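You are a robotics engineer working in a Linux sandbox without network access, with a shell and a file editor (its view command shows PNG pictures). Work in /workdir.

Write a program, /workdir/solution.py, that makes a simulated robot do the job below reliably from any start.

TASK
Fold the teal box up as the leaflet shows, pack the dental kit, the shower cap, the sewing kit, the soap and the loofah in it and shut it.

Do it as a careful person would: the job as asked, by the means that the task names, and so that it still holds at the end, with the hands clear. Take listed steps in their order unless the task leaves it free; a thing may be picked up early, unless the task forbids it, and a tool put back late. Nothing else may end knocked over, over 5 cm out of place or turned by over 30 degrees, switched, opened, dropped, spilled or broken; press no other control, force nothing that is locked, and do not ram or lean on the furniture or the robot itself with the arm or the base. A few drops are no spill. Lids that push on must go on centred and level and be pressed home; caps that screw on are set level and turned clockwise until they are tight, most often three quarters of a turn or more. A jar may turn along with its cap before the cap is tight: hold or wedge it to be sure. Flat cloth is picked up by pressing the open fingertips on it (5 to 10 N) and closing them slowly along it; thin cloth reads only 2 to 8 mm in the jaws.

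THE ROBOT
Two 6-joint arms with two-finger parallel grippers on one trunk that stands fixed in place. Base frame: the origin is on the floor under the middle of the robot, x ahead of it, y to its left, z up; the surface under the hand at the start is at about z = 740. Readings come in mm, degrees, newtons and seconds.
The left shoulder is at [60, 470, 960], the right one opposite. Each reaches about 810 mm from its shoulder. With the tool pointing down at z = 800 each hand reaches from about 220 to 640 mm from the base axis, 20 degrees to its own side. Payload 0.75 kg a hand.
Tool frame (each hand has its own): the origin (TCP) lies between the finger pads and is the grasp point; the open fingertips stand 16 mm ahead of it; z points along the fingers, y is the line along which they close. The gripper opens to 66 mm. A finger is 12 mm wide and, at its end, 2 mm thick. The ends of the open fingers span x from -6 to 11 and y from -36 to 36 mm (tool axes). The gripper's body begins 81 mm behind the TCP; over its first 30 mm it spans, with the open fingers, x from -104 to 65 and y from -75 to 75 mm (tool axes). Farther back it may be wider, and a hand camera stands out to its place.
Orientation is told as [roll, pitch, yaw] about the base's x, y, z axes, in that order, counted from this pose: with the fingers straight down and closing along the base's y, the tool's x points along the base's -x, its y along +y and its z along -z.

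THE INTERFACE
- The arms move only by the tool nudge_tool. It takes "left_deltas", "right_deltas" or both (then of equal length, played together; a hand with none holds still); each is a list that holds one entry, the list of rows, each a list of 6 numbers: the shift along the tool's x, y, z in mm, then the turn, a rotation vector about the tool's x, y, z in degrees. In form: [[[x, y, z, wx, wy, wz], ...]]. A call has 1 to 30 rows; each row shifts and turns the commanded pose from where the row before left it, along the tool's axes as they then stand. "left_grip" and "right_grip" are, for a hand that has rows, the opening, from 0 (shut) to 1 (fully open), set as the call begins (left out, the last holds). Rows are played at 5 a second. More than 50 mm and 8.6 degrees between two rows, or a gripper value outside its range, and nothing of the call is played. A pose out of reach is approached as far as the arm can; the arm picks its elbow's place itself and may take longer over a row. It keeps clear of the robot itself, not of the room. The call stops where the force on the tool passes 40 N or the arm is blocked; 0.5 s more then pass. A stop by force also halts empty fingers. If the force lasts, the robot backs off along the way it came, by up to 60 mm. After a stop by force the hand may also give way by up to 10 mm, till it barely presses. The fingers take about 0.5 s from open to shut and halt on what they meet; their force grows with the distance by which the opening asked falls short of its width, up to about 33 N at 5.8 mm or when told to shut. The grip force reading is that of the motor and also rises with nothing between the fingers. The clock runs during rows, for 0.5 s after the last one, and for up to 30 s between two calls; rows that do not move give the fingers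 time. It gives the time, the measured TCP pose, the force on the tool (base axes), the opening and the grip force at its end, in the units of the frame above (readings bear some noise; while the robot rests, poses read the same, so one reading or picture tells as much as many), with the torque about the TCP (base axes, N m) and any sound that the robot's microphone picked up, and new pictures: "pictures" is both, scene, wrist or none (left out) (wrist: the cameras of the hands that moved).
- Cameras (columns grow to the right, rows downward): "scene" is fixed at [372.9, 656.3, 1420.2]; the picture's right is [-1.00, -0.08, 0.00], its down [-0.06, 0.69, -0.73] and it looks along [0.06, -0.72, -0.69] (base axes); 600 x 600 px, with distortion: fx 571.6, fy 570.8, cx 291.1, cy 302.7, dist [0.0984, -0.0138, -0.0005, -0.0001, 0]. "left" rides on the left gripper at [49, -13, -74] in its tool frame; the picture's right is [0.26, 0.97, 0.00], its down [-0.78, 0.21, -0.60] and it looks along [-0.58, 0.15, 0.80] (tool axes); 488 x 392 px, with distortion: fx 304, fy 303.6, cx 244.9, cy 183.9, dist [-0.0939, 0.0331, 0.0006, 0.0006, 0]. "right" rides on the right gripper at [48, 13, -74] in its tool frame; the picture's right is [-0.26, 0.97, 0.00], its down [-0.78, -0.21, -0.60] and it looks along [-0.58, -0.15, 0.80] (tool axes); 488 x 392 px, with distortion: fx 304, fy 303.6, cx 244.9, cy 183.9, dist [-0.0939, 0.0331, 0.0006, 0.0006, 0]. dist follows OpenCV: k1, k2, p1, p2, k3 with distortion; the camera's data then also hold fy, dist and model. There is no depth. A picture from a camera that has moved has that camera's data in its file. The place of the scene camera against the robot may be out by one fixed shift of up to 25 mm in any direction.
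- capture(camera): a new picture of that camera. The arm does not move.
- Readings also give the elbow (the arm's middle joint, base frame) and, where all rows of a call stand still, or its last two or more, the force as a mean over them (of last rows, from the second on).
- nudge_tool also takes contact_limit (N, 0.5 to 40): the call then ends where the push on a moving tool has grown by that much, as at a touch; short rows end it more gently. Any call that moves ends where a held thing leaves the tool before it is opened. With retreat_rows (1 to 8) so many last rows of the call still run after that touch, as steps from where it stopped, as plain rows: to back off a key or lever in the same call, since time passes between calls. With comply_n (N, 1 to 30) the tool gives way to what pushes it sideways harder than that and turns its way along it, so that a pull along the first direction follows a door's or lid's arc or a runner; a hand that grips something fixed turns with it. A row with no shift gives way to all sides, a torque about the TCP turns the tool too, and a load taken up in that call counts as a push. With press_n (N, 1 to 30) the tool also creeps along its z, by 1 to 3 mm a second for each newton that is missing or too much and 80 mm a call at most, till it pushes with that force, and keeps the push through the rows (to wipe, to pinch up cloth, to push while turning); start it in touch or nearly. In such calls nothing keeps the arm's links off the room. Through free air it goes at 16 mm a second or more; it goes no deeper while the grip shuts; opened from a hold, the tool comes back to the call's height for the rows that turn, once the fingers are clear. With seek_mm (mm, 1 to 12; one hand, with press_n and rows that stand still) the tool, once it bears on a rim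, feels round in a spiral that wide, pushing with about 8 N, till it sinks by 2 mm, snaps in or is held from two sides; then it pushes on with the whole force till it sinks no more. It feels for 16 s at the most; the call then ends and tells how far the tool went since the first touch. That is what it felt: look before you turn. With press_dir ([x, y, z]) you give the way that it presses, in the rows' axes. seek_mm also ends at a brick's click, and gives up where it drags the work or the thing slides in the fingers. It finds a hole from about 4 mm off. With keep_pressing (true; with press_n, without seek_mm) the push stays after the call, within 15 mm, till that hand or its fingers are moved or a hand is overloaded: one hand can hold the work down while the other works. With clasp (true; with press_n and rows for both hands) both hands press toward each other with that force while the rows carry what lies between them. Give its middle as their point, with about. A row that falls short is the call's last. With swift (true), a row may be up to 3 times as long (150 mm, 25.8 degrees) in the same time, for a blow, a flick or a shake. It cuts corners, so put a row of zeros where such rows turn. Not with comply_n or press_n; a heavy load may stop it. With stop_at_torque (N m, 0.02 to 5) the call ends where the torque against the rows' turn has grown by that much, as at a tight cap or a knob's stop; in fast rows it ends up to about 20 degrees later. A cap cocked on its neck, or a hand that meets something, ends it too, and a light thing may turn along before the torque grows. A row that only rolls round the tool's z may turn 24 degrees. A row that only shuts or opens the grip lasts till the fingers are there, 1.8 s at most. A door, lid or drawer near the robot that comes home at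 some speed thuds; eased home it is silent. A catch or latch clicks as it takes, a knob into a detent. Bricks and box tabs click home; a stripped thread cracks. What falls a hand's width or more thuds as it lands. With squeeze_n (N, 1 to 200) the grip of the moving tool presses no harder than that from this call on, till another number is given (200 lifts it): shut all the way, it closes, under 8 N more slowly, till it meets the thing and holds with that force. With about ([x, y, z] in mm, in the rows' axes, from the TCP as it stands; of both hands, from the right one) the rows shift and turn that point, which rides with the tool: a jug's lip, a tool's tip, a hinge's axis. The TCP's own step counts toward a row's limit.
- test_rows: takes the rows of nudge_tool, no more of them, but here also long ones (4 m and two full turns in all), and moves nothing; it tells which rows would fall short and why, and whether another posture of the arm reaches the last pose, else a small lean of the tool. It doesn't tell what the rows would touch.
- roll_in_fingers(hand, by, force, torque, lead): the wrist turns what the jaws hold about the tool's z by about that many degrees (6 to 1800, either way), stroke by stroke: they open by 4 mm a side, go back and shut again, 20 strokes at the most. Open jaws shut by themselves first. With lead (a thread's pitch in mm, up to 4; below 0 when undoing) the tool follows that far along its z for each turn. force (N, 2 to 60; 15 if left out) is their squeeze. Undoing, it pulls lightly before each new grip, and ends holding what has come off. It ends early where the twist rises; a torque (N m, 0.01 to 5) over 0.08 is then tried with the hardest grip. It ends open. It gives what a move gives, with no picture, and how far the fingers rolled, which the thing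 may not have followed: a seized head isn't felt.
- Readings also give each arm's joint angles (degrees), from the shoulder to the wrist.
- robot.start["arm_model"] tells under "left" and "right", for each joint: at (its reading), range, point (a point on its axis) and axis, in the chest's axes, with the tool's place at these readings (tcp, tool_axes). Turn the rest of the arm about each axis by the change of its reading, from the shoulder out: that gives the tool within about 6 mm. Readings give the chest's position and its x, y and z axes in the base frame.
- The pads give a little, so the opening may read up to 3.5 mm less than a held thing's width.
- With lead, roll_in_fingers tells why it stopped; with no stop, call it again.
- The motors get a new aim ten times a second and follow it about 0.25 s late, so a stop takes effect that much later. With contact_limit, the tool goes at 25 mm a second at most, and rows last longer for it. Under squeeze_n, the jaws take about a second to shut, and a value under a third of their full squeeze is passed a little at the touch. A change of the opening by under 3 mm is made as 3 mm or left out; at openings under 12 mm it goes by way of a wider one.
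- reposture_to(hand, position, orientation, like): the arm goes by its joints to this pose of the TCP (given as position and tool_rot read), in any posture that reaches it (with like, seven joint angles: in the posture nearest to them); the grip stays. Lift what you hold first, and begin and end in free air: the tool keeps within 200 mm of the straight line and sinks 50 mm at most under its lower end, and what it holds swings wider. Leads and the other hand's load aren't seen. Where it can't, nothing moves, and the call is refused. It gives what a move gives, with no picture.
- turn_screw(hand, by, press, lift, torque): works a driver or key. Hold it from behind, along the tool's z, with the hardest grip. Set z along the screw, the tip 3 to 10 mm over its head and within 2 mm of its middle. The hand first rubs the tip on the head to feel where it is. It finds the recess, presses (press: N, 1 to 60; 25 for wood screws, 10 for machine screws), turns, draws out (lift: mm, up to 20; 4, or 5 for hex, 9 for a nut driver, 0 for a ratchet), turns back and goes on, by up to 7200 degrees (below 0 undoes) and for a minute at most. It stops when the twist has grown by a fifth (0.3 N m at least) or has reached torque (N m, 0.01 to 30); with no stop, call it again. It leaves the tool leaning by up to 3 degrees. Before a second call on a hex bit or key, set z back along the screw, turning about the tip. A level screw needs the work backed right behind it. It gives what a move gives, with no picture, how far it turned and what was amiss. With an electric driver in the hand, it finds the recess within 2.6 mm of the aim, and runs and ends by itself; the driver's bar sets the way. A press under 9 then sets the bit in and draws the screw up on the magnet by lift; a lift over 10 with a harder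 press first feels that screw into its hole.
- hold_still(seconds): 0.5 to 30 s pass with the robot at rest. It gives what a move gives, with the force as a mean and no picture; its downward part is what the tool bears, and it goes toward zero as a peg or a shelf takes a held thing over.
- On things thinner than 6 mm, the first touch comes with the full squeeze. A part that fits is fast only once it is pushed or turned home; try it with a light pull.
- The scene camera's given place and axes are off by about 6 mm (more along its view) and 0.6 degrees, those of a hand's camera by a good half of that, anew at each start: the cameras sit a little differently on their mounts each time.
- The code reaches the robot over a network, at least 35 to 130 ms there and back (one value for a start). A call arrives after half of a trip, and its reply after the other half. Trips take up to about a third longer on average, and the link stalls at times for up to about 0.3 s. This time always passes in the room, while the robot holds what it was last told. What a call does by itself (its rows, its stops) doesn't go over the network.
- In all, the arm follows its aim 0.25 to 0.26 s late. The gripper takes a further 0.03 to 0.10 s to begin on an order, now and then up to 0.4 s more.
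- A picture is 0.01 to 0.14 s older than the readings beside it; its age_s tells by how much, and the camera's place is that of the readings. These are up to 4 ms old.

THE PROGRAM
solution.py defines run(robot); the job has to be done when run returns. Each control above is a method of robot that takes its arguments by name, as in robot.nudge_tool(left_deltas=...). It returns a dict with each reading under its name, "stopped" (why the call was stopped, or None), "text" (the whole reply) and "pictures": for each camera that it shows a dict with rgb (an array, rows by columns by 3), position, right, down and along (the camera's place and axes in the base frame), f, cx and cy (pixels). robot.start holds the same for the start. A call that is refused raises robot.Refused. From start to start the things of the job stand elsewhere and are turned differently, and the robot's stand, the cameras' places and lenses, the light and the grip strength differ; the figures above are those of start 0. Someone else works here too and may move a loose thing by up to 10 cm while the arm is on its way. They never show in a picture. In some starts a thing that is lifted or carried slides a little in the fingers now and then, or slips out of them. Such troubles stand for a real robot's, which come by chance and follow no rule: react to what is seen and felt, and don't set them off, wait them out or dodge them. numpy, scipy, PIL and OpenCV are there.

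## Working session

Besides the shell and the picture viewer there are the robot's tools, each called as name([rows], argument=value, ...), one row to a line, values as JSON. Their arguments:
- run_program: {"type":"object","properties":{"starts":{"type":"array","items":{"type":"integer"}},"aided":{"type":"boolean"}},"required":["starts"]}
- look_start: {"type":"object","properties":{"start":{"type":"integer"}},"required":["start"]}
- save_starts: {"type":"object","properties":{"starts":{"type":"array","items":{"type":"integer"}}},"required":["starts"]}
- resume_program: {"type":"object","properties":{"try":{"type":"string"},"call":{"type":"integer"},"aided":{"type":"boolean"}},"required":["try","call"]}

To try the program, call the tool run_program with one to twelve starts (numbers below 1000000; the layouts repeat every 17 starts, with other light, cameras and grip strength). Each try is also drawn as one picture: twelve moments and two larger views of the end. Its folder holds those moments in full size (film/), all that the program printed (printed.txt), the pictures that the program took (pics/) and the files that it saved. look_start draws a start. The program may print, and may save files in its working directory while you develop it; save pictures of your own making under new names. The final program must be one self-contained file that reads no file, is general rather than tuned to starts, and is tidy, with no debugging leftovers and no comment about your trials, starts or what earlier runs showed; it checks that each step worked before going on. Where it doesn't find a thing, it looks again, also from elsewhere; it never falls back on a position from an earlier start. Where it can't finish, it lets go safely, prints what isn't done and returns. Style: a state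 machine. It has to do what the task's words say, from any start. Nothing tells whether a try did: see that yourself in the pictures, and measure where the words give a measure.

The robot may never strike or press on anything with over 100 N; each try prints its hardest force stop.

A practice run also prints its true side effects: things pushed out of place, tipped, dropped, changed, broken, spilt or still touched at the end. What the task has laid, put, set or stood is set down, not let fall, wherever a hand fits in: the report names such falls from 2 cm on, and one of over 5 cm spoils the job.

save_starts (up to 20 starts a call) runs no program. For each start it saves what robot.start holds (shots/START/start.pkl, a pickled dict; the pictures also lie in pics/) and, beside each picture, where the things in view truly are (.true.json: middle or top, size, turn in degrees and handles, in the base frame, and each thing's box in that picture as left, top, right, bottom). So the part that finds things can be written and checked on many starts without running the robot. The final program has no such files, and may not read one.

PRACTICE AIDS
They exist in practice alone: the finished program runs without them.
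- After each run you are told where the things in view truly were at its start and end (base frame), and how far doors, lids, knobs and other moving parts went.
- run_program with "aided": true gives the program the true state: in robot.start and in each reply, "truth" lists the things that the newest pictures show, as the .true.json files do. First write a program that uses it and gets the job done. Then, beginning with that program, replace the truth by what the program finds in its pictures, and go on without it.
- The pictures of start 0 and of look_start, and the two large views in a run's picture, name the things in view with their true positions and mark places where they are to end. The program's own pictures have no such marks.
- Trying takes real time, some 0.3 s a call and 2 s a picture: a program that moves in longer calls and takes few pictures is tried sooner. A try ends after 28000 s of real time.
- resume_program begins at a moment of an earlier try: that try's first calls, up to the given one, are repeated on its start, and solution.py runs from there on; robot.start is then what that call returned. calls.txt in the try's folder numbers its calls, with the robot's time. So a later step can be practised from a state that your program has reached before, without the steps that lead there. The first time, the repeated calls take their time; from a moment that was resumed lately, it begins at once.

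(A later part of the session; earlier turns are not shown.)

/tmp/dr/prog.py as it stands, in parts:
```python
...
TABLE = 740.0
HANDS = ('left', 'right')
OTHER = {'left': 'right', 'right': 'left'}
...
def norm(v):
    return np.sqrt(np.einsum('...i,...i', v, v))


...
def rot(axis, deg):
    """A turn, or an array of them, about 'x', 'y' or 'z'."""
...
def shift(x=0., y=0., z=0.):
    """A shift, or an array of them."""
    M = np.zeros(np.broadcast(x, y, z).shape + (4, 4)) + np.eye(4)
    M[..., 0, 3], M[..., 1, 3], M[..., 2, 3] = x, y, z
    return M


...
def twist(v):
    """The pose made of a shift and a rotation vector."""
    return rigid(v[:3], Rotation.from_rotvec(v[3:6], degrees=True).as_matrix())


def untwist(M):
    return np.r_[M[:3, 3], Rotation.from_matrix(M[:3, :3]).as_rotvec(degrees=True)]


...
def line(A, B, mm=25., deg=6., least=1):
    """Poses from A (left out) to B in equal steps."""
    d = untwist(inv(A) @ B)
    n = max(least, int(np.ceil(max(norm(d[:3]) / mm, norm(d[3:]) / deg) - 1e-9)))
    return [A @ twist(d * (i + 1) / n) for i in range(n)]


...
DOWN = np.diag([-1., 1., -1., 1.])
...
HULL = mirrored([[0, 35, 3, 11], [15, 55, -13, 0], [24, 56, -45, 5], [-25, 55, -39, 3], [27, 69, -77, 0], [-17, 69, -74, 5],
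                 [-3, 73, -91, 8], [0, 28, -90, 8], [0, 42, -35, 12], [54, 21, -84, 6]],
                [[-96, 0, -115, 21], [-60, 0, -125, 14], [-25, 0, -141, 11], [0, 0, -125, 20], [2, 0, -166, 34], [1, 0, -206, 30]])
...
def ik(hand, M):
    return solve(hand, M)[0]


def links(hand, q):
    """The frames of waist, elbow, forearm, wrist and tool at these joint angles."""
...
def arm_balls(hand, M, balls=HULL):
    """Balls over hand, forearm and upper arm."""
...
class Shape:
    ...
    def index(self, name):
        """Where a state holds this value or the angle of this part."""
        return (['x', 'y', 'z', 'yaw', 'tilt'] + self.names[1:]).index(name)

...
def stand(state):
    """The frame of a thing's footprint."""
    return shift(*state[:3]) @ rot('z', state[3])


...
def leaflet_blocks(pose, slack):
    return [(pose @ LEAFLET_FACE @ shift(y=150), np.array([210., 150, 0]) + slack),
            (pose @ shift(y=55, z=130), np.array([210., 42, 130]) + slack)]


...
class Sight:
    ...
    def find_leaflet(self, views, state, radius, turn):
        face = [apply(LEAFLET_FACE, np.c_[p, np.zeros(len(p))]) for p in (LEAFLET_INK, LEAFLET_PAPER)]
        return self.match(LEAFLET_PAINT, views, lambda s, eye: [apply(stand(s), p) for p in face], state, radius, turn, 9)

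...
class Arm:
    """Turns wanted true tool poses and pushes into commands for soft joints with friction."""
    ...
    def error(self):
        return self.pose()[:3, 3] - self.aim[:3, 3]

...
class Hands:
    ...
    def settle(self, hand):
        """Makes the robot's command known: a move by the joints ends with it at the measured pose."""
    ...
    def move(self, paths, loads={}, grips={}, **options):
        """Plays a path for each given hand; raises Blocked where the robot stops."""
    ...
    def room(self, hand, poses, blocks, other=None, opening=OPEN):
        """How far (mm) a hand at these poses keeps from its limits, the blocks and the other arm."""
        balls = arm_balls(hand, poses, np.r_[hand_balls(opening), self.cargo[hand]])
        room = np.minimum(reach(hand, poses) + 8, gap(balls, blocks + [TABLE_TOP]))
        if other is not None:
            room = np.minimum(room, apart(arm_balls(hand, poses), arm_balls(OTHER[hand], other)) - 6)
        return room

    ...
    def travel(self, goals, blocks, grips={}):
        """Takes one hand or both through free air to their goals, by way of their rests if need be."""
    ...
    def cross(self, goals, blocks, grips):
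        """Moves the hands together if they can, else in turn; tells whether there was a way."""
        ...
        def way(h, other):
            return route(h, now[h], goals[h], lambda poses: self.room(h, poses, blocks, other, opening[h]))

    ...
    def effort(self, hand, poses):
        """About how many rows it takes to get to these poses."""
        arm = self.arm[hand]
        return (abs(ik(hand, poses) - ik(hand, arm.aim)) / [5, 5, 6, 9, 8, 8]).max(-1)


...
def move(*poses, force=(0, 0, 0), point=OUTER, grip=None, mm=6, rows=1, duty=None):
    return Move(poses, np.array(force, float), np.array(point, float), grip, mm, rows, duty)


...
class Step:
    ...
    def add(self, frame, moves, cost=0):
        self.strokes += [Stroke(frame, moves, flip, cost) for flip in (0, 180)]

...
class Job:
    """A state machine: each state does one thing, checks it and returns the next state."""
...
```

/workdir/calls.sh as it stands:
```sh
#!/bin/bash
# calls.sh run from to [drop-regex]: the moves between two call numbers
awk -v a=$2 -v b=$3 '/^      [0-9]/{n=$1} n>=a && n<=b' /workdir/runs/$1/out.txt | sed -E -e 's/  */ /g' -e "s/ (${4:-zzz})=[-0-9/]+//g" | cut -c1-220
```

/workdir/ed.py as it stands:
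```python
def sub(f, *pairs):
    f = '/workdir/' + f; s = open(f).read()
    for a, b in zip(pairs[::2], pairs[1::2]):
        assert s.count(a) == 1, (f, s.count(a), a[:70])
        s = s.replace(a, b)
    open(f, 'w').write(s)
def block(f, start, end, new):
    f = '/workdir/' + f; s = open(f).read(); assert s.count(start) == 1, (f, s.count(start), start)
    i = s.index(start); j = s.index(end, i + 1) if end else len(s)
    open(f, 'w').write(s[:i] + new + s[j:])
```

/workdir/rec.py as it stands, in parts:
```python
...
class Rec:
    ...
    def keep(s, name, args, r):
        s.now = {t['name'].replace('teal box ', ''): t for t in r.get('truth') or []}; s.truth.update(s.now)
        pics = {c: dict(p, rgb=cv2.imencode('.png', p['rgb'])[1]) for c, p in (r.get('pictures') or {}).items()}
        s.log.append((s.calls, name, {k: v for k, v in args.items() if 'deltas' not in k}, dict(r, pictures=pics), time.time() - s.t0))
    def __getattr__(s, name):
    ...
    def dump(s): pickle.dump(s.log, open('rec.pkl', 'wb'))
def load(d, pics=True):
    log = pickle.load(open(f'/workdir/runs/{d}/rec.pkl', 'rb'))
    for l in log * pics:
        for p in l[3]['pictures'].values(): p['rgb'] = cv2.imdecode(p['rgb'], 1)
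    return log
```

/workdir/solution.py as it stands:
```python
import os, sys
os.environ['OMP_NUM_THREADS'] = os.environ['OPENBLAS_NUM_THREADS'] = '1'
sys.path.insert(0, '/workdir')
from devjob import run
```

```bash
cd /workdir && cat > drift.py <<'E'
import sys, glob, pickle, re
from prog import *
import rec
np.set_printoptions(precision=2, suppress=True, linewidth=200)
def sag(name,q):
    waist, elbow, fore, wrist, tool = links(name, q); M=tool
    points = np.array([F[:3, 3] for F in (waist, waist, elbow, fore, fore, fore)])
    axes = np.array([F[:3, k] for F, k in ((waist, 2), (waist, 1), (waist, 1), (fore, 2), (fore, 1), (tool, 2))])
    masses = ((points[0] + points[2]) / 2, .8, 2), ((points[2] + points[3]) / 2, .7, 3), (points[3] + M[:3, :3] @ [-6, 0, 80], .8, 6)
    weight = sum(kg * np.cross(at - points, [0, 0, -9.81e-3]) * (np.arange(6) < n)[:, None] for at, kg, n in masses)
    return Arm.SAG * (weight * axes).sum(1)
if __name__=='__main__':
  for d in sys.argv[1:]:
    log=rec.load(d,False)
    for c,name,args,r,t in log:
        if name=='reposture_to': print(c,args['hand'],np.array(args['position']),'got',np.array(r[args['hand']+'_position'])-args['position'], np.array(r[args['hand']+'_tool_rot'])-args['orientation'])
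    for h in HANDS:
        for f in sorted(glob.glob(f'runs/{d}/job*.pkl'), key=lambda f:int(re.findall(r'job(\d+)',f)[0])):
            a=pickle.load(open(f,'rb'))['hands'].arm[h]
            qc=ik(h,a.command); dq=a.q-(qc-sag(h,a.q))
            print(h[0],f.split('/')[-1][3:-4].rjust(4), dq, a.way.astype(int), dq+a.FRICTION*a.way, a.error())
E
python3 drift.py 061_start4 060_start7
```

```text
4 left [424.9  75.1 909.2] got [-2.8  2.1 -8.5] [1.2 0.1 0.4]
5 right [ 338.1  -65.9 1010.5] got [-1.3 -1.9 -7.5] [-0.1  1.   0. ]
l   21 [-0.03 -1.21 -0.13  0.77  0.01 -0.09] [-1  1 -1  1 -1 -1] [-0.2  -0.5  -0.61  0.97 -0.22 -0.28] [ 1.11 -1.63  9.77]
l   50 [-0.13 -0.03  0.03  0.06  0.31 -0.22] [ 1 -1 -1  1  1 -1] [ 0.04 -0.74 -0.45  0.26  0.54 -0.41] [0.29 0.96 9.4 ]
l   80 [-0.15 -0.27 -0.11 -0.13 -0.6  -0.44] [-1 -1  1  1  1  1] [-0.32 -0.98  0.37  0.07 -0.37 -0.25] [-1.58 -0.47  3.8 ]
l  103 [ 0.03 -1.66  0.18  0.58 -0.17 -0.55] [-1  1 -1 -1  1 -1] [-0.14 -0.95 -0.3   0.38  0.06 -0.74] [ 0.03 -0.9  11.14]
l  127 [-0.3   0.7  -1.    0.12 -0.09  0.04] [ 1 -1  1 -1  1 -1] [-0.13 -0.01 -0.52 -0.08  0.14 -0.15] [ 0.8  -2.02  3.  ]
l  139 [-0.13 -0.3   0.19  0.16  0.26  0.01] [ 1 -1 -1  1  1 -1] [ 0.04 -1.01 -0.29  0.36  0.49 -0.18] [1.14 1.02 8.95]
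l  162 [-0.05  0.26 -0.65  0.2  -0.07  0.18] [ 1 -1  1 -1  1  1] [ 0.12 -0.45 -0.17  0.    0.16  0.37] [0.71 0.68 4.24]
l  185 [-0.91  0.02 -0.52  0.09 -0.37 -0.65] [ 1 -1  1 -1  1  1] [-0.74 -0.69 -0.04 -0.11 -0.14 -0.46] [-3.18 -3.47  4.11]
l  216 [-0.47 -0.68 -1.31  0.48  0.14 -0.73] [ 1  1 -1 -1  1 -1] [-0.3   0.03 -1.79  0.28  0.37 -0.92] [ 3.33 -5.65  9.84]
l  239 [ 0.01 -0.4   1.11 -0.03 -0.37  0.52] [ 1 -1 -1 -1  1 -1] [ 0.18 -1.11  0.63 -0.23 -0.14  0.33] [-1.15  2.45  7.84]
l  262 [-0.09 -0.71  1.8  -0.11 -0.86  0.92] [ 1 -1 -1 -1  1 -1] [ 0.08 -1.42  1.32 -0.31 -0.63  0.73] [-2.33  2.25  7.14]
r   21 [ 0.28 -0.82  0.92  1.49 -0.4  -1.12] [-1  1 -1 -1  1  1] [ 0.11 -0.11  0.44  1.29 -0.17 -0.93] [0.61 3.23 0.86]
r   50 [ 0.23  0.54 -0.08 -0.32 -0.21  0.29] [-1 -1 -1  1  1 -1] [ 0.06 -0.17 -0.56 -0.12  0.02  0.1 ] [0.19 0.92 5.74]
r   80 [ 0.08  0.63 -1.66  0.15  0.53  0.35] [-1 -1  1 -1  1 -1] [-0.09 -0.08 -1.18 -0.05  0.76  0.16] [2.31 1.03 6.61]
r  103 [ 0.21  0.26 -0.88 -0.5  -0.15 -0.12] [ 1 -1  1  1  1  1] [ 0.38 -0.45 -0.4  -0.3   0.08  0.07] [-1.38  2.28  5.6 ]
r  127 [ 0.18  1.07 -1.58 -1.04  0.03  1.08] [ 1 -1  1  1 -1 -1] [ 0.35  0.36 -1.1  -0.84 -0.2   0.89] [0.44 4.76 3.45]
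r  139 [-0.37 -1.18  0.03 -0.17  0.29  0.06] [ 1  1 -1  1  1 -1] [-0.2  -0.47 -0.45  0.03  0.52 -0.13] [ 1.12 -0.66  5.54]
r  162 [-0.27  0.29 -0.64  0.13 -0.36  0.1 ] [ 1 -1 -1 -1  1 -1] [-0.1  -0.42 -1.12 -0.07 -0.13 -0.09] [3.52 3.4  9.24]
r  185 [ 0.05  0.59 -0.78 -0.75 -0.06  0.82] [ 1 -1  1 -1 -1 -1] [ 0.22 -0.12 -0.3  -0.95 -0.29  0.63] [0.9  3.16 3.55]
r  216 [-0.13  0.09  0.35 -0.49 -0.11  0.22] [ 1 -1 -1  1  1 -1] [ 0.04 -0.62 -0.13 -0.29  0.12  0.03] [ 0.3  -0.5   5.64]
r  239 [-0.26 -0.25  0.34  0.14 -1.18  0.14] [ 1 -1  1 -1  1  1] [-0.09 -0.96  0.82 -0.06 -0.95  0.33] [ 0.84 -0.63  3.86]
r  262 [-0.33 -0.53  0.13  0.19 -0.34 -0.1 ] [ 1 -1  1 -1  1  1] [-0.16 -1.24  0.61 -0.01 -0.11  0.09] [ 0.08 -2.81  7.47]
4 left [285.9  -0.5 874.5] got [-2.   3.7 -9.5] [1.1 0.5 0.1]
5 right [ 312.4 -157.4 1001.5] got [-2.3 -2.6 -7.6] [0.6 1.1 0.1]
l   23 [-0.08  0.   -0.62 -0.09 -0.22  0.08] [ 1 -1  1  1  1  1] [ 0.09 -0.71 -0.14  0.11  0.01  0.27] [0.1 0.1 0.1]
l   53 [-0.08 -1.29  0.17 -0.77 -0.11  0.21] [ 1  1 -1 -1  1  1] [ 0.09 -0.58 -0.31 -0.97  0.12  0.4 ] [-1.83  3.52 -0.47]
l   65 [ 0.23 -0.04 -0.53 -0.5   0.01  0.44] [-1 -1  1 -1 -1  1] [ 0.06 -0.75 -0.05 -0.7  -0.22  0.63] [-1.53  1.39 -5.5 ]
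l   96 [ 0.4   0.1   0.45 -0.38 -0.23  0.48] [-1 -1 -1 -1  1 -1] [ 0.23 -0.61 -0.03 -0.58  0.    0.29] [-4.    5.57 -1.  ]
l  120 [ 0.25  0.26 -0.54 -0.98  0.05  0.18] [ 1 -1  1  1  1  1] [ 0.42 -0.45 -0.06 -0.78  0.28  0.37] [-2.4   5.16 -4.6 ]
l  144 [ 0.15  0.07  0.15 -0.17 -0.39  0.07] [-1 -1 -1 -1  1  1] [-0.02 -0.64 -0.33 -0.37 -0.16  0.26] [-1.11  4.73  3.51]
l  156 [ 0.18  0.4  -0.36 -0.85 -0.07  0.58] [ 1 -1 -1  1  1 -1] [ 0.35 -0.31 -0.84 -0.65  0.16  0.39] [ 1.58  1.22 -3.9 ]
l  178 [-0.03  0.55 -0.27 -0.48  0.09  0.2 ] [-1 -1 -1 -1  1 -1] [-0.2  -0.16 -0.75 -0.68  0.32  0.01] [-6.07 -2.04 -3.08]
l  200 [ 0.08  0.38  0.22 -0.59  0.11  0.98] [ 1 -1 -1 -1  1 -1] [ 0.25 -0.33 -0.26 -0.79  0.34  0.79] [-1.18  2.64  0.67]
l  231 [-0.19  0.05 -0.28 -0.28 -0.53 -0.16] [-1 -1  1  1 -1  1] [-0.36 -0.66  0.2  -0.08 -0.76  0.03] [-2.43  3.98 -2.87]
l  258 [-0.34  0.24  0.34 -0.45 -0.37  0.53] [ 1 -1 -1 -1  1 -1] [-0.17 -0.47 -0.14 -0.65 -0.14  0.34] [-2.39  2.46  2.5 ]
l  273 [ 0.07 -0.9   0.35 -0.58 -0.21  0.32] [-1  1 -1 -1  1  1] [-0.1  -0.19 -0.13 -0.78  0.02  0.51] [0.56 1.02 5.62]
l  302 [-0.5  -0.95  0.33  0.72 -0.76 -1.1 ] [-1 -1  1  1  1  1] [-0.67 -1.66  0.81  0.92 -0.53 -0.91] [-4.15  2.61  8.1 ]
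r   23 [-0.2   0.2  -1.12  0.53  0.27  0.02] [ 1 -1  1 -1 -1 -1] [-0.03 -0.51 -0.64  0.33  0.04 -0.17] [ 3.75  0.01 -4.62]
r   53 [-0.43 -0.85 -1.4   0.72  0.71 -1.05] [-1  1 -1  1  1  1] [-0.6  -0.14 -1.88  0.92  0.94 -0.86] [ 3.81 -7.83 -0.58]
r   65 [-0.08 -1.   -0.72 -0.37  0.29  0.31] [ 1  1 -1  1  1  1] [ 0.09 -0.29 -1.2  -0.17  0.52  0.5 ] [-1.56 -1.93  4.82]
r   96 [-0.22 -0.48 -2.27  0.03  1.14  0.42] [-1  1 -1 -1  1 -1] [-0.39  0.23 -2.75 -0.17  1.37  0.23] [ 2.38 -4.32  1.14]
r  120 [-0.16  0.82 -1.02 -0.78  0.45  0.66] [ 1 -1 -1  1  1 -1] [ 0.01  0.11 -1.5  -0.58  0.68  0.47] [-4.84 -4.6  -4.6 ]
r  144 [-0.13  0.84 -2.14 -0.29  0.55 -0.03] [ 1 -1  1 -1  1  1] [ 0.04  0.13 -1.66 -0.49  0.78  0.16] [-3.03 -0.14 -4.45]
r  156 [-0.   -0.88 -0.8  -0.06  0.26  0.67] [ 1  1 -1  1  1 -1] [ 0.17 -0.17 -1.28  0.14  0.49  0.48] [-0.11 -0.47  4.18]
r  178 [ 0.11  0.43 -0.53 -0.77  0.22  0.52] [-1 -1 -1  1 -1 -1] [-0.06 -0.28 -1.01 -0.57 -0.01  0.33] [-0.26 -3.64  1.98]
r  200 [-0.16 -1.12 -0.48 -1.29  0.49  0.94] [ 1  1 -1  1 -1  1] [ 0.01 -0.41 -0.96 -1.09  0.26  1.13] [-3.37 -1.47  1.25]
r  231 [-0.13  1.04 -1.31  0.37  0.47 -0.3 ] [-1 -1 -1 -1  1 -1] [-0.3   0.33 -1.79  0.17  0.7  -0.49] [-0.32 -3.25 -1.14]
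r  258 [-0.17  0.85 -1.73 -0.7   1.06 -0.01] [ 1 -1 -1  1  1  1] [-0.    0.14 -2.21 -0.5   1.29  0.18] [ 0.19 -1.95  2.69]
r  273 [ 0.12  1.01 -2.62 -0.39  0.62  0.36] [-1 -1  1  1  1  1] [-0.05  0.3  -2.14 -0.19  0.85  0.55] [-0.76 -1.04 -3.01]
r  302 [ 0.19  3.15 -2.95 -0.35  2.28  0.2 ] [-1 -1 -1 -1 -1 -1] [ 0.02  2.44 -3.43 -0.55  2.05  0.01] [  0.58  -3.25 -17.86]
```

```bash
cd /workdir && python3 - <<'E'
from ed import *
sub('rec.py', "{k: v for k, v in args.items() if 'deltas' not in k}", "args")
E
cat > exp1.py <<'E'
import sys, pickle, traceback, rec
from prog import *
def run(robot):
    r = rec.Rec(robot); out = sys.stdout; sys.stdout = open('out.txt', 'w', buffering=1); data=[]
    try:
        j = Job(r); hands=j.hands
        leaflet = j.sight.find_leaflet(hands.views, np.array([650, 50, TABLE, -90]), 560, 90)[0]
        blocks = leaflet_blocks(stand(leaflet), 40) + [(shift(z=TABLE), np.array([2000, 2000, 30]))]
        rng=np.random.default_rng(1)
        def note(tag):
            data.append((tag,{h:(a.command.copy(),a.reported.copy(),a.way.copy(),np.array(hands.readings[h+'_joint angles'])) for h,a in hands.arm.items()}))
        def wander(n):
            for i in range(n):
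                goals={}
                for h in HANDS:
                    s=1 if h=='left' else -1
                    for _ in range(200):
                        M=shift(rng.uniform(250,520),s*rng.uniform(90,350),rng.uniform(860,920))@rot('z',rng.uniform(0,360))@rot('y',rng.uniform(0,40))@rot('z',rng.uniform(0,360))@DOWN
                        if hands.room(h,np.array([M,shift(z=-35)@M]),blocks,goals.get(OTHER[h])).min()>35 and hands.effort(h,M)<16: goals[h]=M; break
                hands.travel(goals,blocks); note('fast')
                hands.move({h:[g]*3 for h,g in goals.items()}); note('wait')
                hands.move({h:line(g,shift(z=-35)@g,9) for h,g in goals.items()}); note('slow')
        note('start'); wander(9)
        for h in HANDS: 
            p=np.add(hands.readings[h+'_position'],[0,0,10]); A=hands.arm[h].reported.copy(); A[:3,3]=p; hands.settle(h); data.append(('asked',{h:A}))
        note('settle'); wander(9)
    except Exception: traceback.print_exc(file=sys.stdout)
    finally: pickle.dump(data,open('data.pkl','wb')); r.dump(); sys.stdout = out
E
cp solution.py dev_solution.py; sed -i 's/from devjob import run/from exp1 import run/' solution.py; cat dream.txt
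```

```text
(no output)
```

run_program(starts=[4,7,2])

```text
start 4: the program ran to its end; ended at 112 s after 56 calls; force stops 0; side effects: none; picture: runs/062_start4/film.png
truly, at the start (base frame, mm): teal box middle [421.0, 94.0, 741.0], turned 26.0 degrees; dental kit middle [503.0, -210.0, 758.0], turned -2.0 degrees; teal box inside top [420.0, 96.0, 743.0], turned 26.0 degrees; shower cap middle [453.0, -291.0, 758.0], turned -2.0 degrees; sewing kit middle [549.0, -293.0, 756.0], turned -2.0 degrees; soap middle [451.0, -379.0, 757.0], turned -2.0 degrees; loofah middle [547.0, -381.0, 759.0], turned -2.0 degrees; sundries board middle [501.0, -302.0, 744.0], turned -2.0 degrees; teal box left side middle [307.0, 37.0, 741.0], turned to 0.0 degrees (shut 90.0, open 0.0); teal box left front ear middle [357.0, -63.0, 741.0], turned to -0.0 degrees (shut 90.0, open 0.0); teal box front wall middle [471.0, -6.0, 741.0], turned to -0.0 degrees (shut 90.0, open 0.0); teal box wall top middle [484.0, -32.0, 741.0], turned to -0.0 degrees (shut 90.0, open 0.0); teal box left back ear middle [257.0, 138.0, 741.0], turned to 0.0 degrees (shut 90.0, open 0.0); teal box inner wall middle [496.0, -58.0, 741.0], turned to -0.0 degrees (shut 90.0, open 0.0); teal box back wall middle [371.0, 195.0, 741.0], turned to -0.0 degrees (shut 90.0, open 0.0); teal box right side middle [535.0, 151.0, 741.0], turned to 0.0 degrees (shut 90.0, open 0.0)
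truly, at the end (base frame, mm): teal box middle [421.0, 94.0, 741.0], turned 26.0 degrees; dental kit middle [503.0, -210.0, 758.0], turned -2.0 degrees; teal box inside top [420.0, 96.0, 743.0], turned 26.0 degrees; shower cap middle [453.0, -291.0, 758.0], turned -2.0 degrees; sewing kit middle [549.0, -293.0, 756.0], turned -2.0 degrees; soap middle [451.0, -379.0, 757.0], turned -2.0 degrees; loofah middle [547.0, -381.0, 759.0], turned -2.0 degrees; teal box right back ear middle [485.0, 251.0, 741.0], turned to 0.0 degrees (shut 90.0, open 0.0); teal box right side middle [535.0, 151.0, 741.0], turned to 0.0 degrees (shut 90.0, open 0.0); teal box back wall middle [371.0, 195.0, 741.0], turned to -0.0 degrees (shut 90.0, open 0.0); teal box right lid wing middle [426.0, 345.0, 741.0], turned to 0.0 degrees (shut 90.0, open 0.0); teal box left front ear middle [357.0, -63.0, 741.0], turned to -0.0 degrees (shut 90.0, open 0.0); teal box lid middle [323.0, 290.0, 741.0], turned to -0.0 degrees (shut 90.0, open 0.0); teal box right front ear middle [585.0, 50.0, 741.0], turned to -0.0 degrees (shut 90.0, open 0.0); teal box front wall middle [471.0, -6.0, 741.0], turned to -0.0 degrees (shut 90.0, open 0.0); sundries board middle [501.0, -302.0, 744.0], turned -2.0 degrees
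truly, parts that move: teal box left side turns from 90 (shut) to 0 (open) degrees: 0 at the start, 0 to 0 on the way, 0 at the end; teal box left front ear turns from 90 (shut) to 0 (open) degrees: -0 at the start, -0 to -0 on the way, -0 at the end; teal box front wall turns from 90 (shut) to 0 (open) degrees: -0 at the start, -0 to -0 on the way, -0 at the end; teal box wall top turns from 90 (shut) to 0 (open) degrees: -0 at the start, -0 to -0 on the way, -0 at the end; teal box left back ear turns from 90 (shut) to 0 (open) degrees: 0 at the start, 0 to 0 on the way, 0 at the end; teal box inner wall turns from 90 (shut) to 0 (open) degrees: -0 at the start, -0 to -0 on the way, -0 at the end; teal box back wall turns from 90 (shut) to 0 (open) degrees: -0 at the start, -0 to -0 on the way, -0 at the end; teal box right side turns from 90 (shut) to 0 (open) degrees: 0 at the start, 0 to 0 on the way, 0 at the end

start 7: the program ran to its end; ended at 110 s after 56 calls; force stops 0; side effects: none; picture: runs/062_start7/film.png
truly, at the start (base frame, mm): teal box middle [379.0, 50.0, 741.0], turned 11.0 degrees; dental kit middle [334.0, -379.0, 758.0], turned 101.0 degrees; teal box inside top [379.0, 52.0, 743.0], turned 11.0 degrees; shower cap middle [424.0, -411.0, 758.0], turned 101.0 degrees; sewing kit middle [406.0, -317.0, 756.0], turned 101.0 degrees; soap middle [510.0, -395.0, 757.0], turned 101.0 degrees; loofah middle [492.0, -300.0, 759.0], turned 101.0 degrees; teal box left front ear middle [277.0, -85.0, 741.0], turned to -0.0 degrees (shut 90.0, open 0.0); teal box left side middle [255.0, 25.0, 741.0], turned to 0.0 degrees (shut 90.0, open 0.0); teal box front wall middle [402.0, -60.0, 741.0], turned to -0.0 degrees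 (shut 90.0, open 0.0); teal box wall top middle [407.0, -88.0, 741.0], turned to -0.0 degrees (shut 90.0, open 0.0); teal box inner wall middle [413.0, -116.0, 741.0], turned to -0.0 degrees (shut 90.0, open 0.0); teal box left back ear middle [233.0, 135.0, 741.0], turned to 0.0 degrees (shut 90.0, open 0.0); teal box back wall middle [357.0, 160.0, 741.0], turned to -0.0 degrees (shut 90.0, open 0.0); teal box right front ear middle [526.0, -35.0, 741.0], turned to -0.0 degrees (shut 90.0, open 0.0); teal box right side middle [504.0, 75.0, 741.0], turned to 0.0 degrees (shut 90.0, open 0.0)
truly, at the end (base frame, mm): teal box middle [379.0, 50.0, 741.0], turned 11.0 degrees; dental kit middle [334.0, -379.0, 758.0], turned 101.0 degrees; teal box inside top [379.0, 52.0, 743.0], turned 11.0 degrees; sewing kit middle [406.0, -317.0, 756.0], turned 101.0 degrees; soap middle [510.0, -395.0, 757.0], turned 101.0 degrees; loofah middle [492.0, -300.0, 759.0], turned 101.0 degrees; teal box right back ear middle [482.0, 185.0, 741.0], turned to 0.0 degrees (shut 90.0, open 0.0); teal box right lid wing middle [450.0, 292.0, 741.0], turned to 0.0 degrees (shut 90.0, open 0.0); teal box back wall middle [357.0, 160.0, 741.0], turned to -0.0 degrees (shut 90.0, open 0.0); teal box right side middle [504.0, 75.0, 741.0], turned to 0.0 degrees (shut 90.0, open 0.0); teal box inner wall middle [413.0, -116.0, 741.0], turned to -0.0 degrees (shut 90.0, open 0.0); teal box lid middle [336.0, 265.0, 741.0], turned to -0.0 degrees (shut 90.0, open 0.0); teal box wall top middle [407.0, -88.0, 741.0], turned to -0.0 degrees (shut 90.0, open 0.0); teal box left front ear middle [277.0, -85.0, 741.0], turned to -0.0 degrees (shut 90.0, open 0.0); teal box front wall middle [402.0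, -60.0, 741.0], turned to -0.0 degrees (shut 90.0, open 0.0); sundries board middle [425.0, -362.0, 744.0], turned 101.0 degrees
truly, parts that move: teal box left front ear turns from 90 (shut) to 0 (open) degrees: -0 at the start, -0 to -0 on the way, -0 at the end; teal box left side turns from 90 (shut) to 0 (open) degrees: 0 at the start, 0 to 0 on the way, 0 at the end; teal box front wall turns from 90 (shut) to 0 (open) degrees: -0 at the start, -0 to -0 on the way, -0 at the end; teal box wall top turns from 90 (shut) to 0 (open) degrees: -0 at the start, -0 to -0 on the way, -0 at the end; teal box inner wall turns from 90 (shut) to 0 (open) degrees: -0 at the start, -0 to -0 on the way, -0 at the end; teal box left back ear turns from 90 (shut) to 0 (open) degrees: 0 at the start, 0 to 0 on the way, 0 at the end; teal box back wall turns from 90 (shut) to 0 (open) degrees: -0 at the start, -0 to -0 on the way, -0 at the end; teal box right front ear turns from 90 (shut) to 0 (open) degrees: -0 at the start, -0 to -0 on the way, -0 at the end

start 2: the program ran to its end; ended at 106 s after 56 calls; force stops 0; side effects: none; picture: runs/062_start2/film.png
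truly, at the start (base frame, mm): teal box middle [274.0, 194.0, 741.0], turned 43.0 degrees; dental kit middle [569.0, 12.0, 758.0], turned -25.0 degrees; teal box inside top [273.0, 196.0, 743.0], turned 43.0 degrees; shower cap middle [490.0, -42.0, 758.0], turned -25.0 degrees; sewing kit middle [577.0, -82.0, 756.0], turned -25.0 degrees; soap middle [453.0, -122.0, 757.0], turned -25.0 degrees; loofah middle [540.0, -162.0, 759.0], turned -25.0 degrees; teal box front wall middle [350.0, 112.0, 741.0], turned to -0.0 degrees (shut 90.0, open 0.0); teal box wall top middle [370.0, 91.0, 741.0], turned to -0.0 degrees (shut 90.0, open 0.0); teal box left front ear middle [257.0, 26.0, 741.0], turned to -0.0 degrees (shut 90.0, open 0.0); teal box inner wall middle [389.0, 70.0, 741.0], turned to -0.0 degrees (shut 90.0, open 0.0); teal box right front ear middle [444.0, 198.0, 741.0], turned to -0.0 degrees (shut 90.0, open 0.0); teal box left side middle [181.0, 108.0, 741.0], turned to 0.0 degrees (shut 90.0, open 0.0); sundries board middle [530.0, -71.0, 744.0], turned -25.0 degrees; teal box right side middle [368.0, 281.0, 741.0], turned to 0.0 degrees (shut 90.0, open 0.0); teal box back wall middle [198.0, 277.0, 741.0], turned to -0.0 degrees (shut 90.0, open 0.0)
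truly, at the end (base frame, mm): teal box middle [274.0, 194.0, 741.0], turned 43.0 degrees; dental kit middle [569.0, 12.0, 758.0], turned -25.0 degrees; teal box inside top [273.0, 196.0, 743.0], turned 43.0 degrees; shower cap middle [490.0, -42.0, 758.0], turned -25.0 degrees; sewing kit middle [577.0, -82.0, 756.0], turned -25.0 degrees; soap middle [453.0, -122.0, 757.0], turned -25.0 degrees; loofah middle [540.0, -162.0, 759.0], turned -25.0 degrees; teal box front wall middle [350.0, 112.0, 741.0], turned to -0.0 degrees (shut 90.0, open 0.0); teal box wall top middle [370.0, 91.0, 741.0], turned to -0.0 degrees (shut 90.0, open 0.0); teal box right front ear middle [444.0, 198.0, 741.0], turned to -0.0 degrees (shut 90.0, open 0.0); teal box right side middle [368.0, 281.0, 741.0], turned to 0.0 degrees (shut 90.0, open 0.0); teal box inner wall middle [389.0, 70.0, 741.0], turned to -0.0 degrees (shut 90.0, open 0.0); sundries board middle [530.0, -71.0, 744.0], turned -25.0 degrees; teal box left front ear middle [257.0, 26.0, 741.0], turned to -0.0 degrees (shut 90.0, open 0.0); teal box back wall middle [198.0, 277.0, 741.0], turned to -0.0 degrees (shut 90.0, open 0.0); teal box left side middle [181.0, 108.0, 741.0], turned to 0.0 degrees (shut 90.0, open 0.0)
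truly, parts that move: teal box front wall turns from 90 (shut) to 0 (open) degrees: -0 at the start, -0 to -0 on the way, -0 at the end; teal box wall top turns from 90 (shut) to 0 (open) degrees: -0 at the start, -0 to -0 on the way, -0 at the end; teal box left front ear turns from 90 (shut) to 0 (open) degrees: -0 at the start, -0 to -0 on the way, -0 at the end; teal box inner wall turns from 90 (shut) to 0 (open) degrees: -0 at the start, -0 to -0 on the way, -0 at the end; teal box right front ear turns from 90 (shut) to 0 (open) degrees: -0 at the start, -0 to -0 on the way, -0 at the end; teal box left side turns from 90 (shut) to 0 (open) degrees: 0 at the start, 0 to 0 on the way, 0 at the end; teal box right side turns from 90 (shut) to 0 (open) degrees: 0 at the start, 0 to 0 on the way, 0 at the end; teal box back wall turns from 90 (shut) to 0 (open) degrees: -0 at the start, -0 to -0 on the way, -0 at the end
```

```bash
cd /workdir && cp dev_solution.py solution.py; cat > drift2.py <<'E'
import sys,pickle
from drift import *
from scipy.optimize import least_squares
C=shift(380,0,850)
for d in sys.argv[1:]:
    data=pickle.load(open(f'runs/{d}/data.pkl','rb'))
    k=[t for t,_ in data].index('settle')
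    for h in HANDS:
        asked=[v[h] for t,v in data if t=='asked' and h in v][0]
        for seg,rows in (('start',data[:k-2]),('settle',data[k:])):
            c0=rows[0][1][h][0]
            def res(g,tags):
                G=c0@twist(g)@inv(c0)
                return np.array([ik(h,v[h][1])-ik(h,G@v[h][0])+sag(h,ik(h,v[h][1]))+Arm.FRICTION*v[h][2] for t,v in rows if t in tags])
            g=least_squares(lambda g:res(g,['slow']).ravel(),np.zeros(6),loss='soft_l1',f_scale=.2).x
            T=c0@twist(g)
            print(d,h,seg,'true-est',T[:3,3]-c0[:3,3],c0[:3,:3]@g[3:], *(('asked-est',asked[:3,3]-c0[:3,3],c0[:3,:3]@untwist(inv(c0)@asked)[3:]) if seg=='settle' else ()))
            G=T@inv(c0)
            for tag in ('fast','wait','slow'):
                e=np.array([v[h][1][:3,3]-fk(h,ik(h,G@v[h][0])-sag(h,ik(h,v[h][1]))-Arm.FRICTION*v[h][2])[:3,3] for t,v in rows if t==tag])
                print('    ',tag,res(g,[tag]).std(0),'xyz',e.mean(0),e.std(0))
E
python3 drift2.py 062_start4 062_start7 062_start2; cat runs/062_start4/out.txt
```

```text
062_start4 left start true-est [ 0.38  0.29 -2.86] [0.11 0.33 0.09]
     fast [0.16 0.17 0.21 0.31 0.36 0.32] xyz [-0.53 -0.01 -0.13] [0.68 1.31 1.27]
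     wait [0.15 0.17 0.2  0.32 0.36 0.32] xyz [-0.53 -0.01 -0.13] [0.68 1.31 1.27]
     slow [0.19 0.17 0.21 0.22 0.16 0.23] xyz [-0.54  0.28 -0.37] [1.17 1.03 1.01]
062_start4 left settle true-est [ 1.69 -4.23  9.97] [-1.22 -0.48  0.05] asked-est [ 2.3 -4.9 10.5] [-1.33 -0.59 -0.03]
     fast [0.17 0.35 0.51 0.19 0.26 0.26] xyz [ 0.1  -0.05 -0.11] [2.18 1.   0.94]
     wait [0.16 0.37 0.53 0.2  0.26 0.27] xyz [ 0.14 -0.01 -0.12] [2.24 1.06 0.98]
     slow [0.15 0.14 0.19 0.18 0.18 0.19] xyz [-0.11  0.37 -0.18] [0.84 1.08 0.93]
062_start4 right start true-est [ 0.81 -0.52  0.14] [-0.16  0.18 -0.1 ]
     fast [0.17 0.22 0.16 0.15 0.19 0.21] xyz [ 0.46  0.07 -1.28] [0.84 1.22 1.39]
     wait [0.17 0.19 0.13 0.16 0.21 0.21] xyz [ 0.48  0.12 -1.3 ] [0.83 1.28 1.33]
     slow [0.16 0.2  0.22 0.14 0.12 0.24] xyz [-0.09 -0.2  -0.48] [1.04 1.07 0.89]
062_start4 right settle true-est [ 3.92  2.55 10.12] [ 1.06 -1.05 -0.04] asked-est [4.3 3.7 9.7] [ 1.05 -1.07 -0.09]
     fast [0.23 0.28 0.65 0.19 0.37 0.2 ] xyz [-0.81 -0.3  -0.12] [1.46 2.09 1.55]
     wait [0.23 0.29 0.66 0.19 0.38 0.22] xyz [-0.82 -0.29 -0.09] [1.51 2.02 1.51]
     slow [0.21 0.23 0.31 0.14 0.21 0.25] xyz [-0.64 -0.25 -0.41] [0.88 1.39 1.18]
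062_start7 left start true-est [-0.34 -0.03 -3.34] [ 0.24  0.27 -0.08]
     fast [0.15 0.13 0.1  0.18 0.25 0.24] xyz [-0.21  0.14  0.19] [0.19 0.7  0.64]
     wait [0.15 0.14 0.11 0.2  0.26 0.27] xyz [-0.28  0.2   0.14] [0.33 0.75 0.62]
     slow [0.09 0.11 0.08 0.27 0.14 0.32] xyz [-0.23  0.4  -0.05] [0.5  0.38 0.8 ]
062_start7 left settle true-est [ 1.41 -3.39  9.18] [-1.23 -0.39 -0.01] asked-est [ 2.1 -4.7 10.1] [-1.33 -0.58 -0.14]
     fast [0.11 0.1  0.13 0.21 0.15 0.31] xyz [ 0.02 -0.    0.64] [0.48 0.41 0.89]
     wait [0.11 0.1  0.13 0.21 0.15 0.31] xyz [ 0.02 -0.01  0.66] [0.47 0.41 0.91]
     slow [0.11 0.13 0.18 0.09 0.21 0.18] xyz [-0.15  0.13  0.16] [0.6  0.66 0.82]
062_start7 right start true-est [-0.1   0.02 -0.81] [ 0.07 -0.01 -0.07]
     fast [0.07 0.17 0.24 0.25 0.26 0.17] xyz [ 0.2  -0.4   0.25] [0.77 0.6  0.93]
     wait [0.07 0.16 0.22 0.25 0.24 0.17] xyz [ 0.2  -0.4   0.27] [0.76 0.58 0.93]
     slow [0.08 0.13 0.16 0.16 0.24 0.19] xyz [-0.18 -0.4   0.25] [0.66 0.48 0.88]
062_start7 right settle true-est [4.94 2.82 9.67] [ 1.17 -1.28 -0.02] asked-est [4.5 3.6 9.3] [ 1.11 -1.15 -0.1 ]
     fast [0.14 0.1  0.2  0.13 0.17 0.15] xyz [-1.41 -0.47 -0.29] [0.5  1.03 0.92]
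     wait [0.14 0.06 0.17 0.11 0.16 0.15] xyz [-1.36 -0.42 -0.27] [0.53 0.92 0.94]
     slow [0.13 0.14 0.28 0.11 0.23 0.21] xyz [-1.18 -0.86 -0.51] [0.83 0.72 1.16]
062_start2 left start true-est [ 0.92 -0.44 -0.48] [ 0.02  0.07 -0.07]
     fast [0.18 0.11 0.28 0.13 0.24 0.2 ] xyz [-0.26  0.38 -0.38] [1.28 0.79 0.69]
     wait [0.18 0.11 0.28 0.13 0.24 0.2 ] xyz [-0.23  0.34 -0.38] [1.28 0.81 0.7 ]
     slow [0.18 0.2  0.21 0.18 0.15 0.31] xyz [-1.12  0.84 -0.99] [1.17 0.55 0.94]
062_start2 left settle true-est [ 1.56 -4.06  8.96] [-1.25 -0.47  0.07] asked-est [ 2.3 -4.8  9.8] [-1.33 -0.58 -0.04]
     fast [0.17 0.17 0.32 0.26 0.25 0.36] xyz [-0.2   0.19  0.4 ] [0.98 0.8  1.17]
     wait [0.17 0.17 0.32 0.26 0.25 0.36] xyz [-0.21  0.19  0.4 ] [0.98 0.79 1.17]
     slow [0.17 0.07 0.12 0.07 0.19 0.17] xyz [-0.36  0.31 -0.24] [0.94 0.57 0.69]
062_start2 right start true-est [-0.81  0.1  -3.05] [-0.26  0.28 -0.08]
     fast [0.2  0.26 0.33 0.14 0.32 0.27] xyz [ 0.26 -0.16  0.52] [0.7  1.6  1.09]
     wait [0.21 0.26 0.35 0.15 0.32 0.3 ] xyz [ 0.28 -0.12  0.52] [0.69 1.68 1.1 ]
     slow [0.15 0.19 0.2  0.16 0.1  0.29] xyz [-0.08 -0.07  0.08] [0.91 1.2  1.05]
062_start2 right settle true-est [ 4.02  3.32 10.26] [ 0.98 -1.05 -0.07] asked-est [4.2 3.9 9.6] [ 1.04 -1.2  -0.  ]
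     fast [0.23 0.15 0.22 0.15 0.22 0.21] xyz [-1.17 -0.39 -0.75] [1.31 1.28 1.54]
     wait [0.24 0.14 0.21 0.15 0.22 0.19] xyz [-1.15 -0.41 -0.71] [1.33 1.29 1.54]
     slow [0.23 0.08 0.16 0.1  0.13 0.19] xyz [-0.5  -0.25 -0.06] [1.25 1.31 0.92]
```

```bash
cd /workdir
./calls.sh 061_start7 176 192 '[A-Za-z]+' | cut -c1-260; python3 - <<'E'
from prog import *
import rec
log=rec.load('061_start7',False)
for c,name,args,r,t in log:
    if 178<=c<=186 and name=='nudge_tool':
        A={h:Arm(h,r) for h in HANDS}
        (P,a),(Q,b)=[arm_balls(h,A[h].reported) for h in HANDS]
        D=norm(P[:,None]-Q)-a[:,None]-b; i,j=np.unravel_index(D.argmin(),D.shape)
        print(c,A['left'].q,A['right'].q,'apart',round(D.min()-10),i,j,len(HULL), [l for l in r['text'].split('\n') if 'reach' in l or 'block' in l])
E
cat dream.txt
```

```text
 179 L[-71 158 105] e[0 0 0] F[11 4 -4] g60 381,41,742/-6/0
Trouble: out of reach
 180 L[-71 155 110] e[-1 -3 5] F[8 3 -4] g66 381,41,742/-6/0
 181 L[-76 151 133] e[-5 -7 8] F[1 5 -8] g66 381,41,742/-6/0
 182 R[-59 108 174] e[2 0 5] F[-2 2 -4] g64 381,41,742/-6/0
 STOP out of reach
 183 R[-59 108 175] e[0 0 0] F[-3 -7 -6] g64 381,41,742/-6/0
The right hand is held up: out of reach
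== 183 t327 real431 review
 184 L[55 51 219] e[19 36 -5] F[-12 31 -10] g66 381,41,742/-6/0
 STOP stopped in row 3 (right hand): the arm was blocked (hand on the other arm); the commanded pose is now the measured one
 185 R[9 61 227] e[0 0 0] F[-3 -10 -2] g66 381,41,742/-6/0
Trouble: stopped in row 3 (right hand): the arm was blocked (hand on the other arm); the commanded pose is now the measured one
 186 L[50 59 218] e[8 24 -3] F[8 -5 -2] g66 381,41,742/-6/0
 187 L[50 60 237] e[8 24 -4] F[2 -1 -6] g66 381,41,742/-6/0
 188 R[15 66 236] e[3 3 7] F[-2 -6 -1] g66 381,41,742/-6/0
 189 R[14 64 257] e[2 2 8] F[0 1 -5] g66 381,41,742/-6/0
== 189 t335 real437 review
 190 R[-134 66 186] e[1 5 11] F[-1 -13 -2] g66 381,41,742/-6/0
 191 L[42 37 222] e[6 22 -2] F[0 0 3] g66 381,41,742/-6/0
 see 194 box [374.5 41.1 -5.7 0. ] err [-6.5 0.1] 0.3 tilt 0 moved 0
== 194 t339 real444 fold left_back_ear left margin 28
179 [ -41.    16.7  108.4   -9.8   58.1 -141.6] [ 73.9  44.2  58.5 -30.2  40.3 135. ] apart -1 9 0 26 ['left hand out of reach, approached as far as the arm can: row 17 (row 17: the arm would meet the other arm; short by 11.0 mm and 2.0 degrees)']
180 [ -41.5   15.8  108.6   -9.6   57.8 -141.8] [ 73.5  44.2  58.3 -30.   40.5 135. ] apart -1 9 0 26 []
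181 [ -42.5   13.1  107.5   -9.3   61.1 -142.8] [ 73.2  44.3  58.3 -30.2  40.4 135.1] apart -14 9 8 26 []
182 [ -42.4   12.7  107.1   -9.3   61.3 -142.8] [ 73.2  44.2  57.6 -30.5  41.4 135.1] apart -14 9 8 26 []
183 [ -42.4   12.7  107.1   -9.3   61.3 -142.8] [ 73.2  44.2  57.5 -30.6  41.5 135. ] apart -14 9 8 26 ['right hand out of reach, approached as far as the arm can: row 1 (row 1: the arm would meet the other arm; short by 7.0 mm and 0.0 degrees)']
184 [ -34.    19.5   89.6  -40.7   49.3 -104.1] [ 65.9  41.1  55.7 -31.2  42.4 138.2] apart -4 8 0 26 []
185 [ -36.    19.5   89.4  -41.5   49.6 -104.1] [ 66.4  38.1  57.7 -26.3  48.1 136.3] apart -8 8 0 26 ['stopped in row 3 (right hand): the arm was blocked (hand on the other arm); the commanded pose is now the measured one']
186 [-33.7  18.5  90.6 -39.2  50.1 -99.6] [ 66.4  38.1  57.7 -26.7  47.6 136.3] apart -13 8 0 26 []
1 drag:l0 ->[292 20 -27  0] r:R28 ->[404 196 13  0] l:L18 rfe:L25 lfe:L28 rbe:L28 lbe:L28 ->[356 52 -7  0] f:R28 i:R28 t:R28 b:L28 ->[500 -28 43 47] rw:L28 lw:R22 f:L23 ->[324 100 -17  0] de~ de sh se so lo s:L28 | DONE sim 740 calls 388 pics 159 cpu 123 low 17
```

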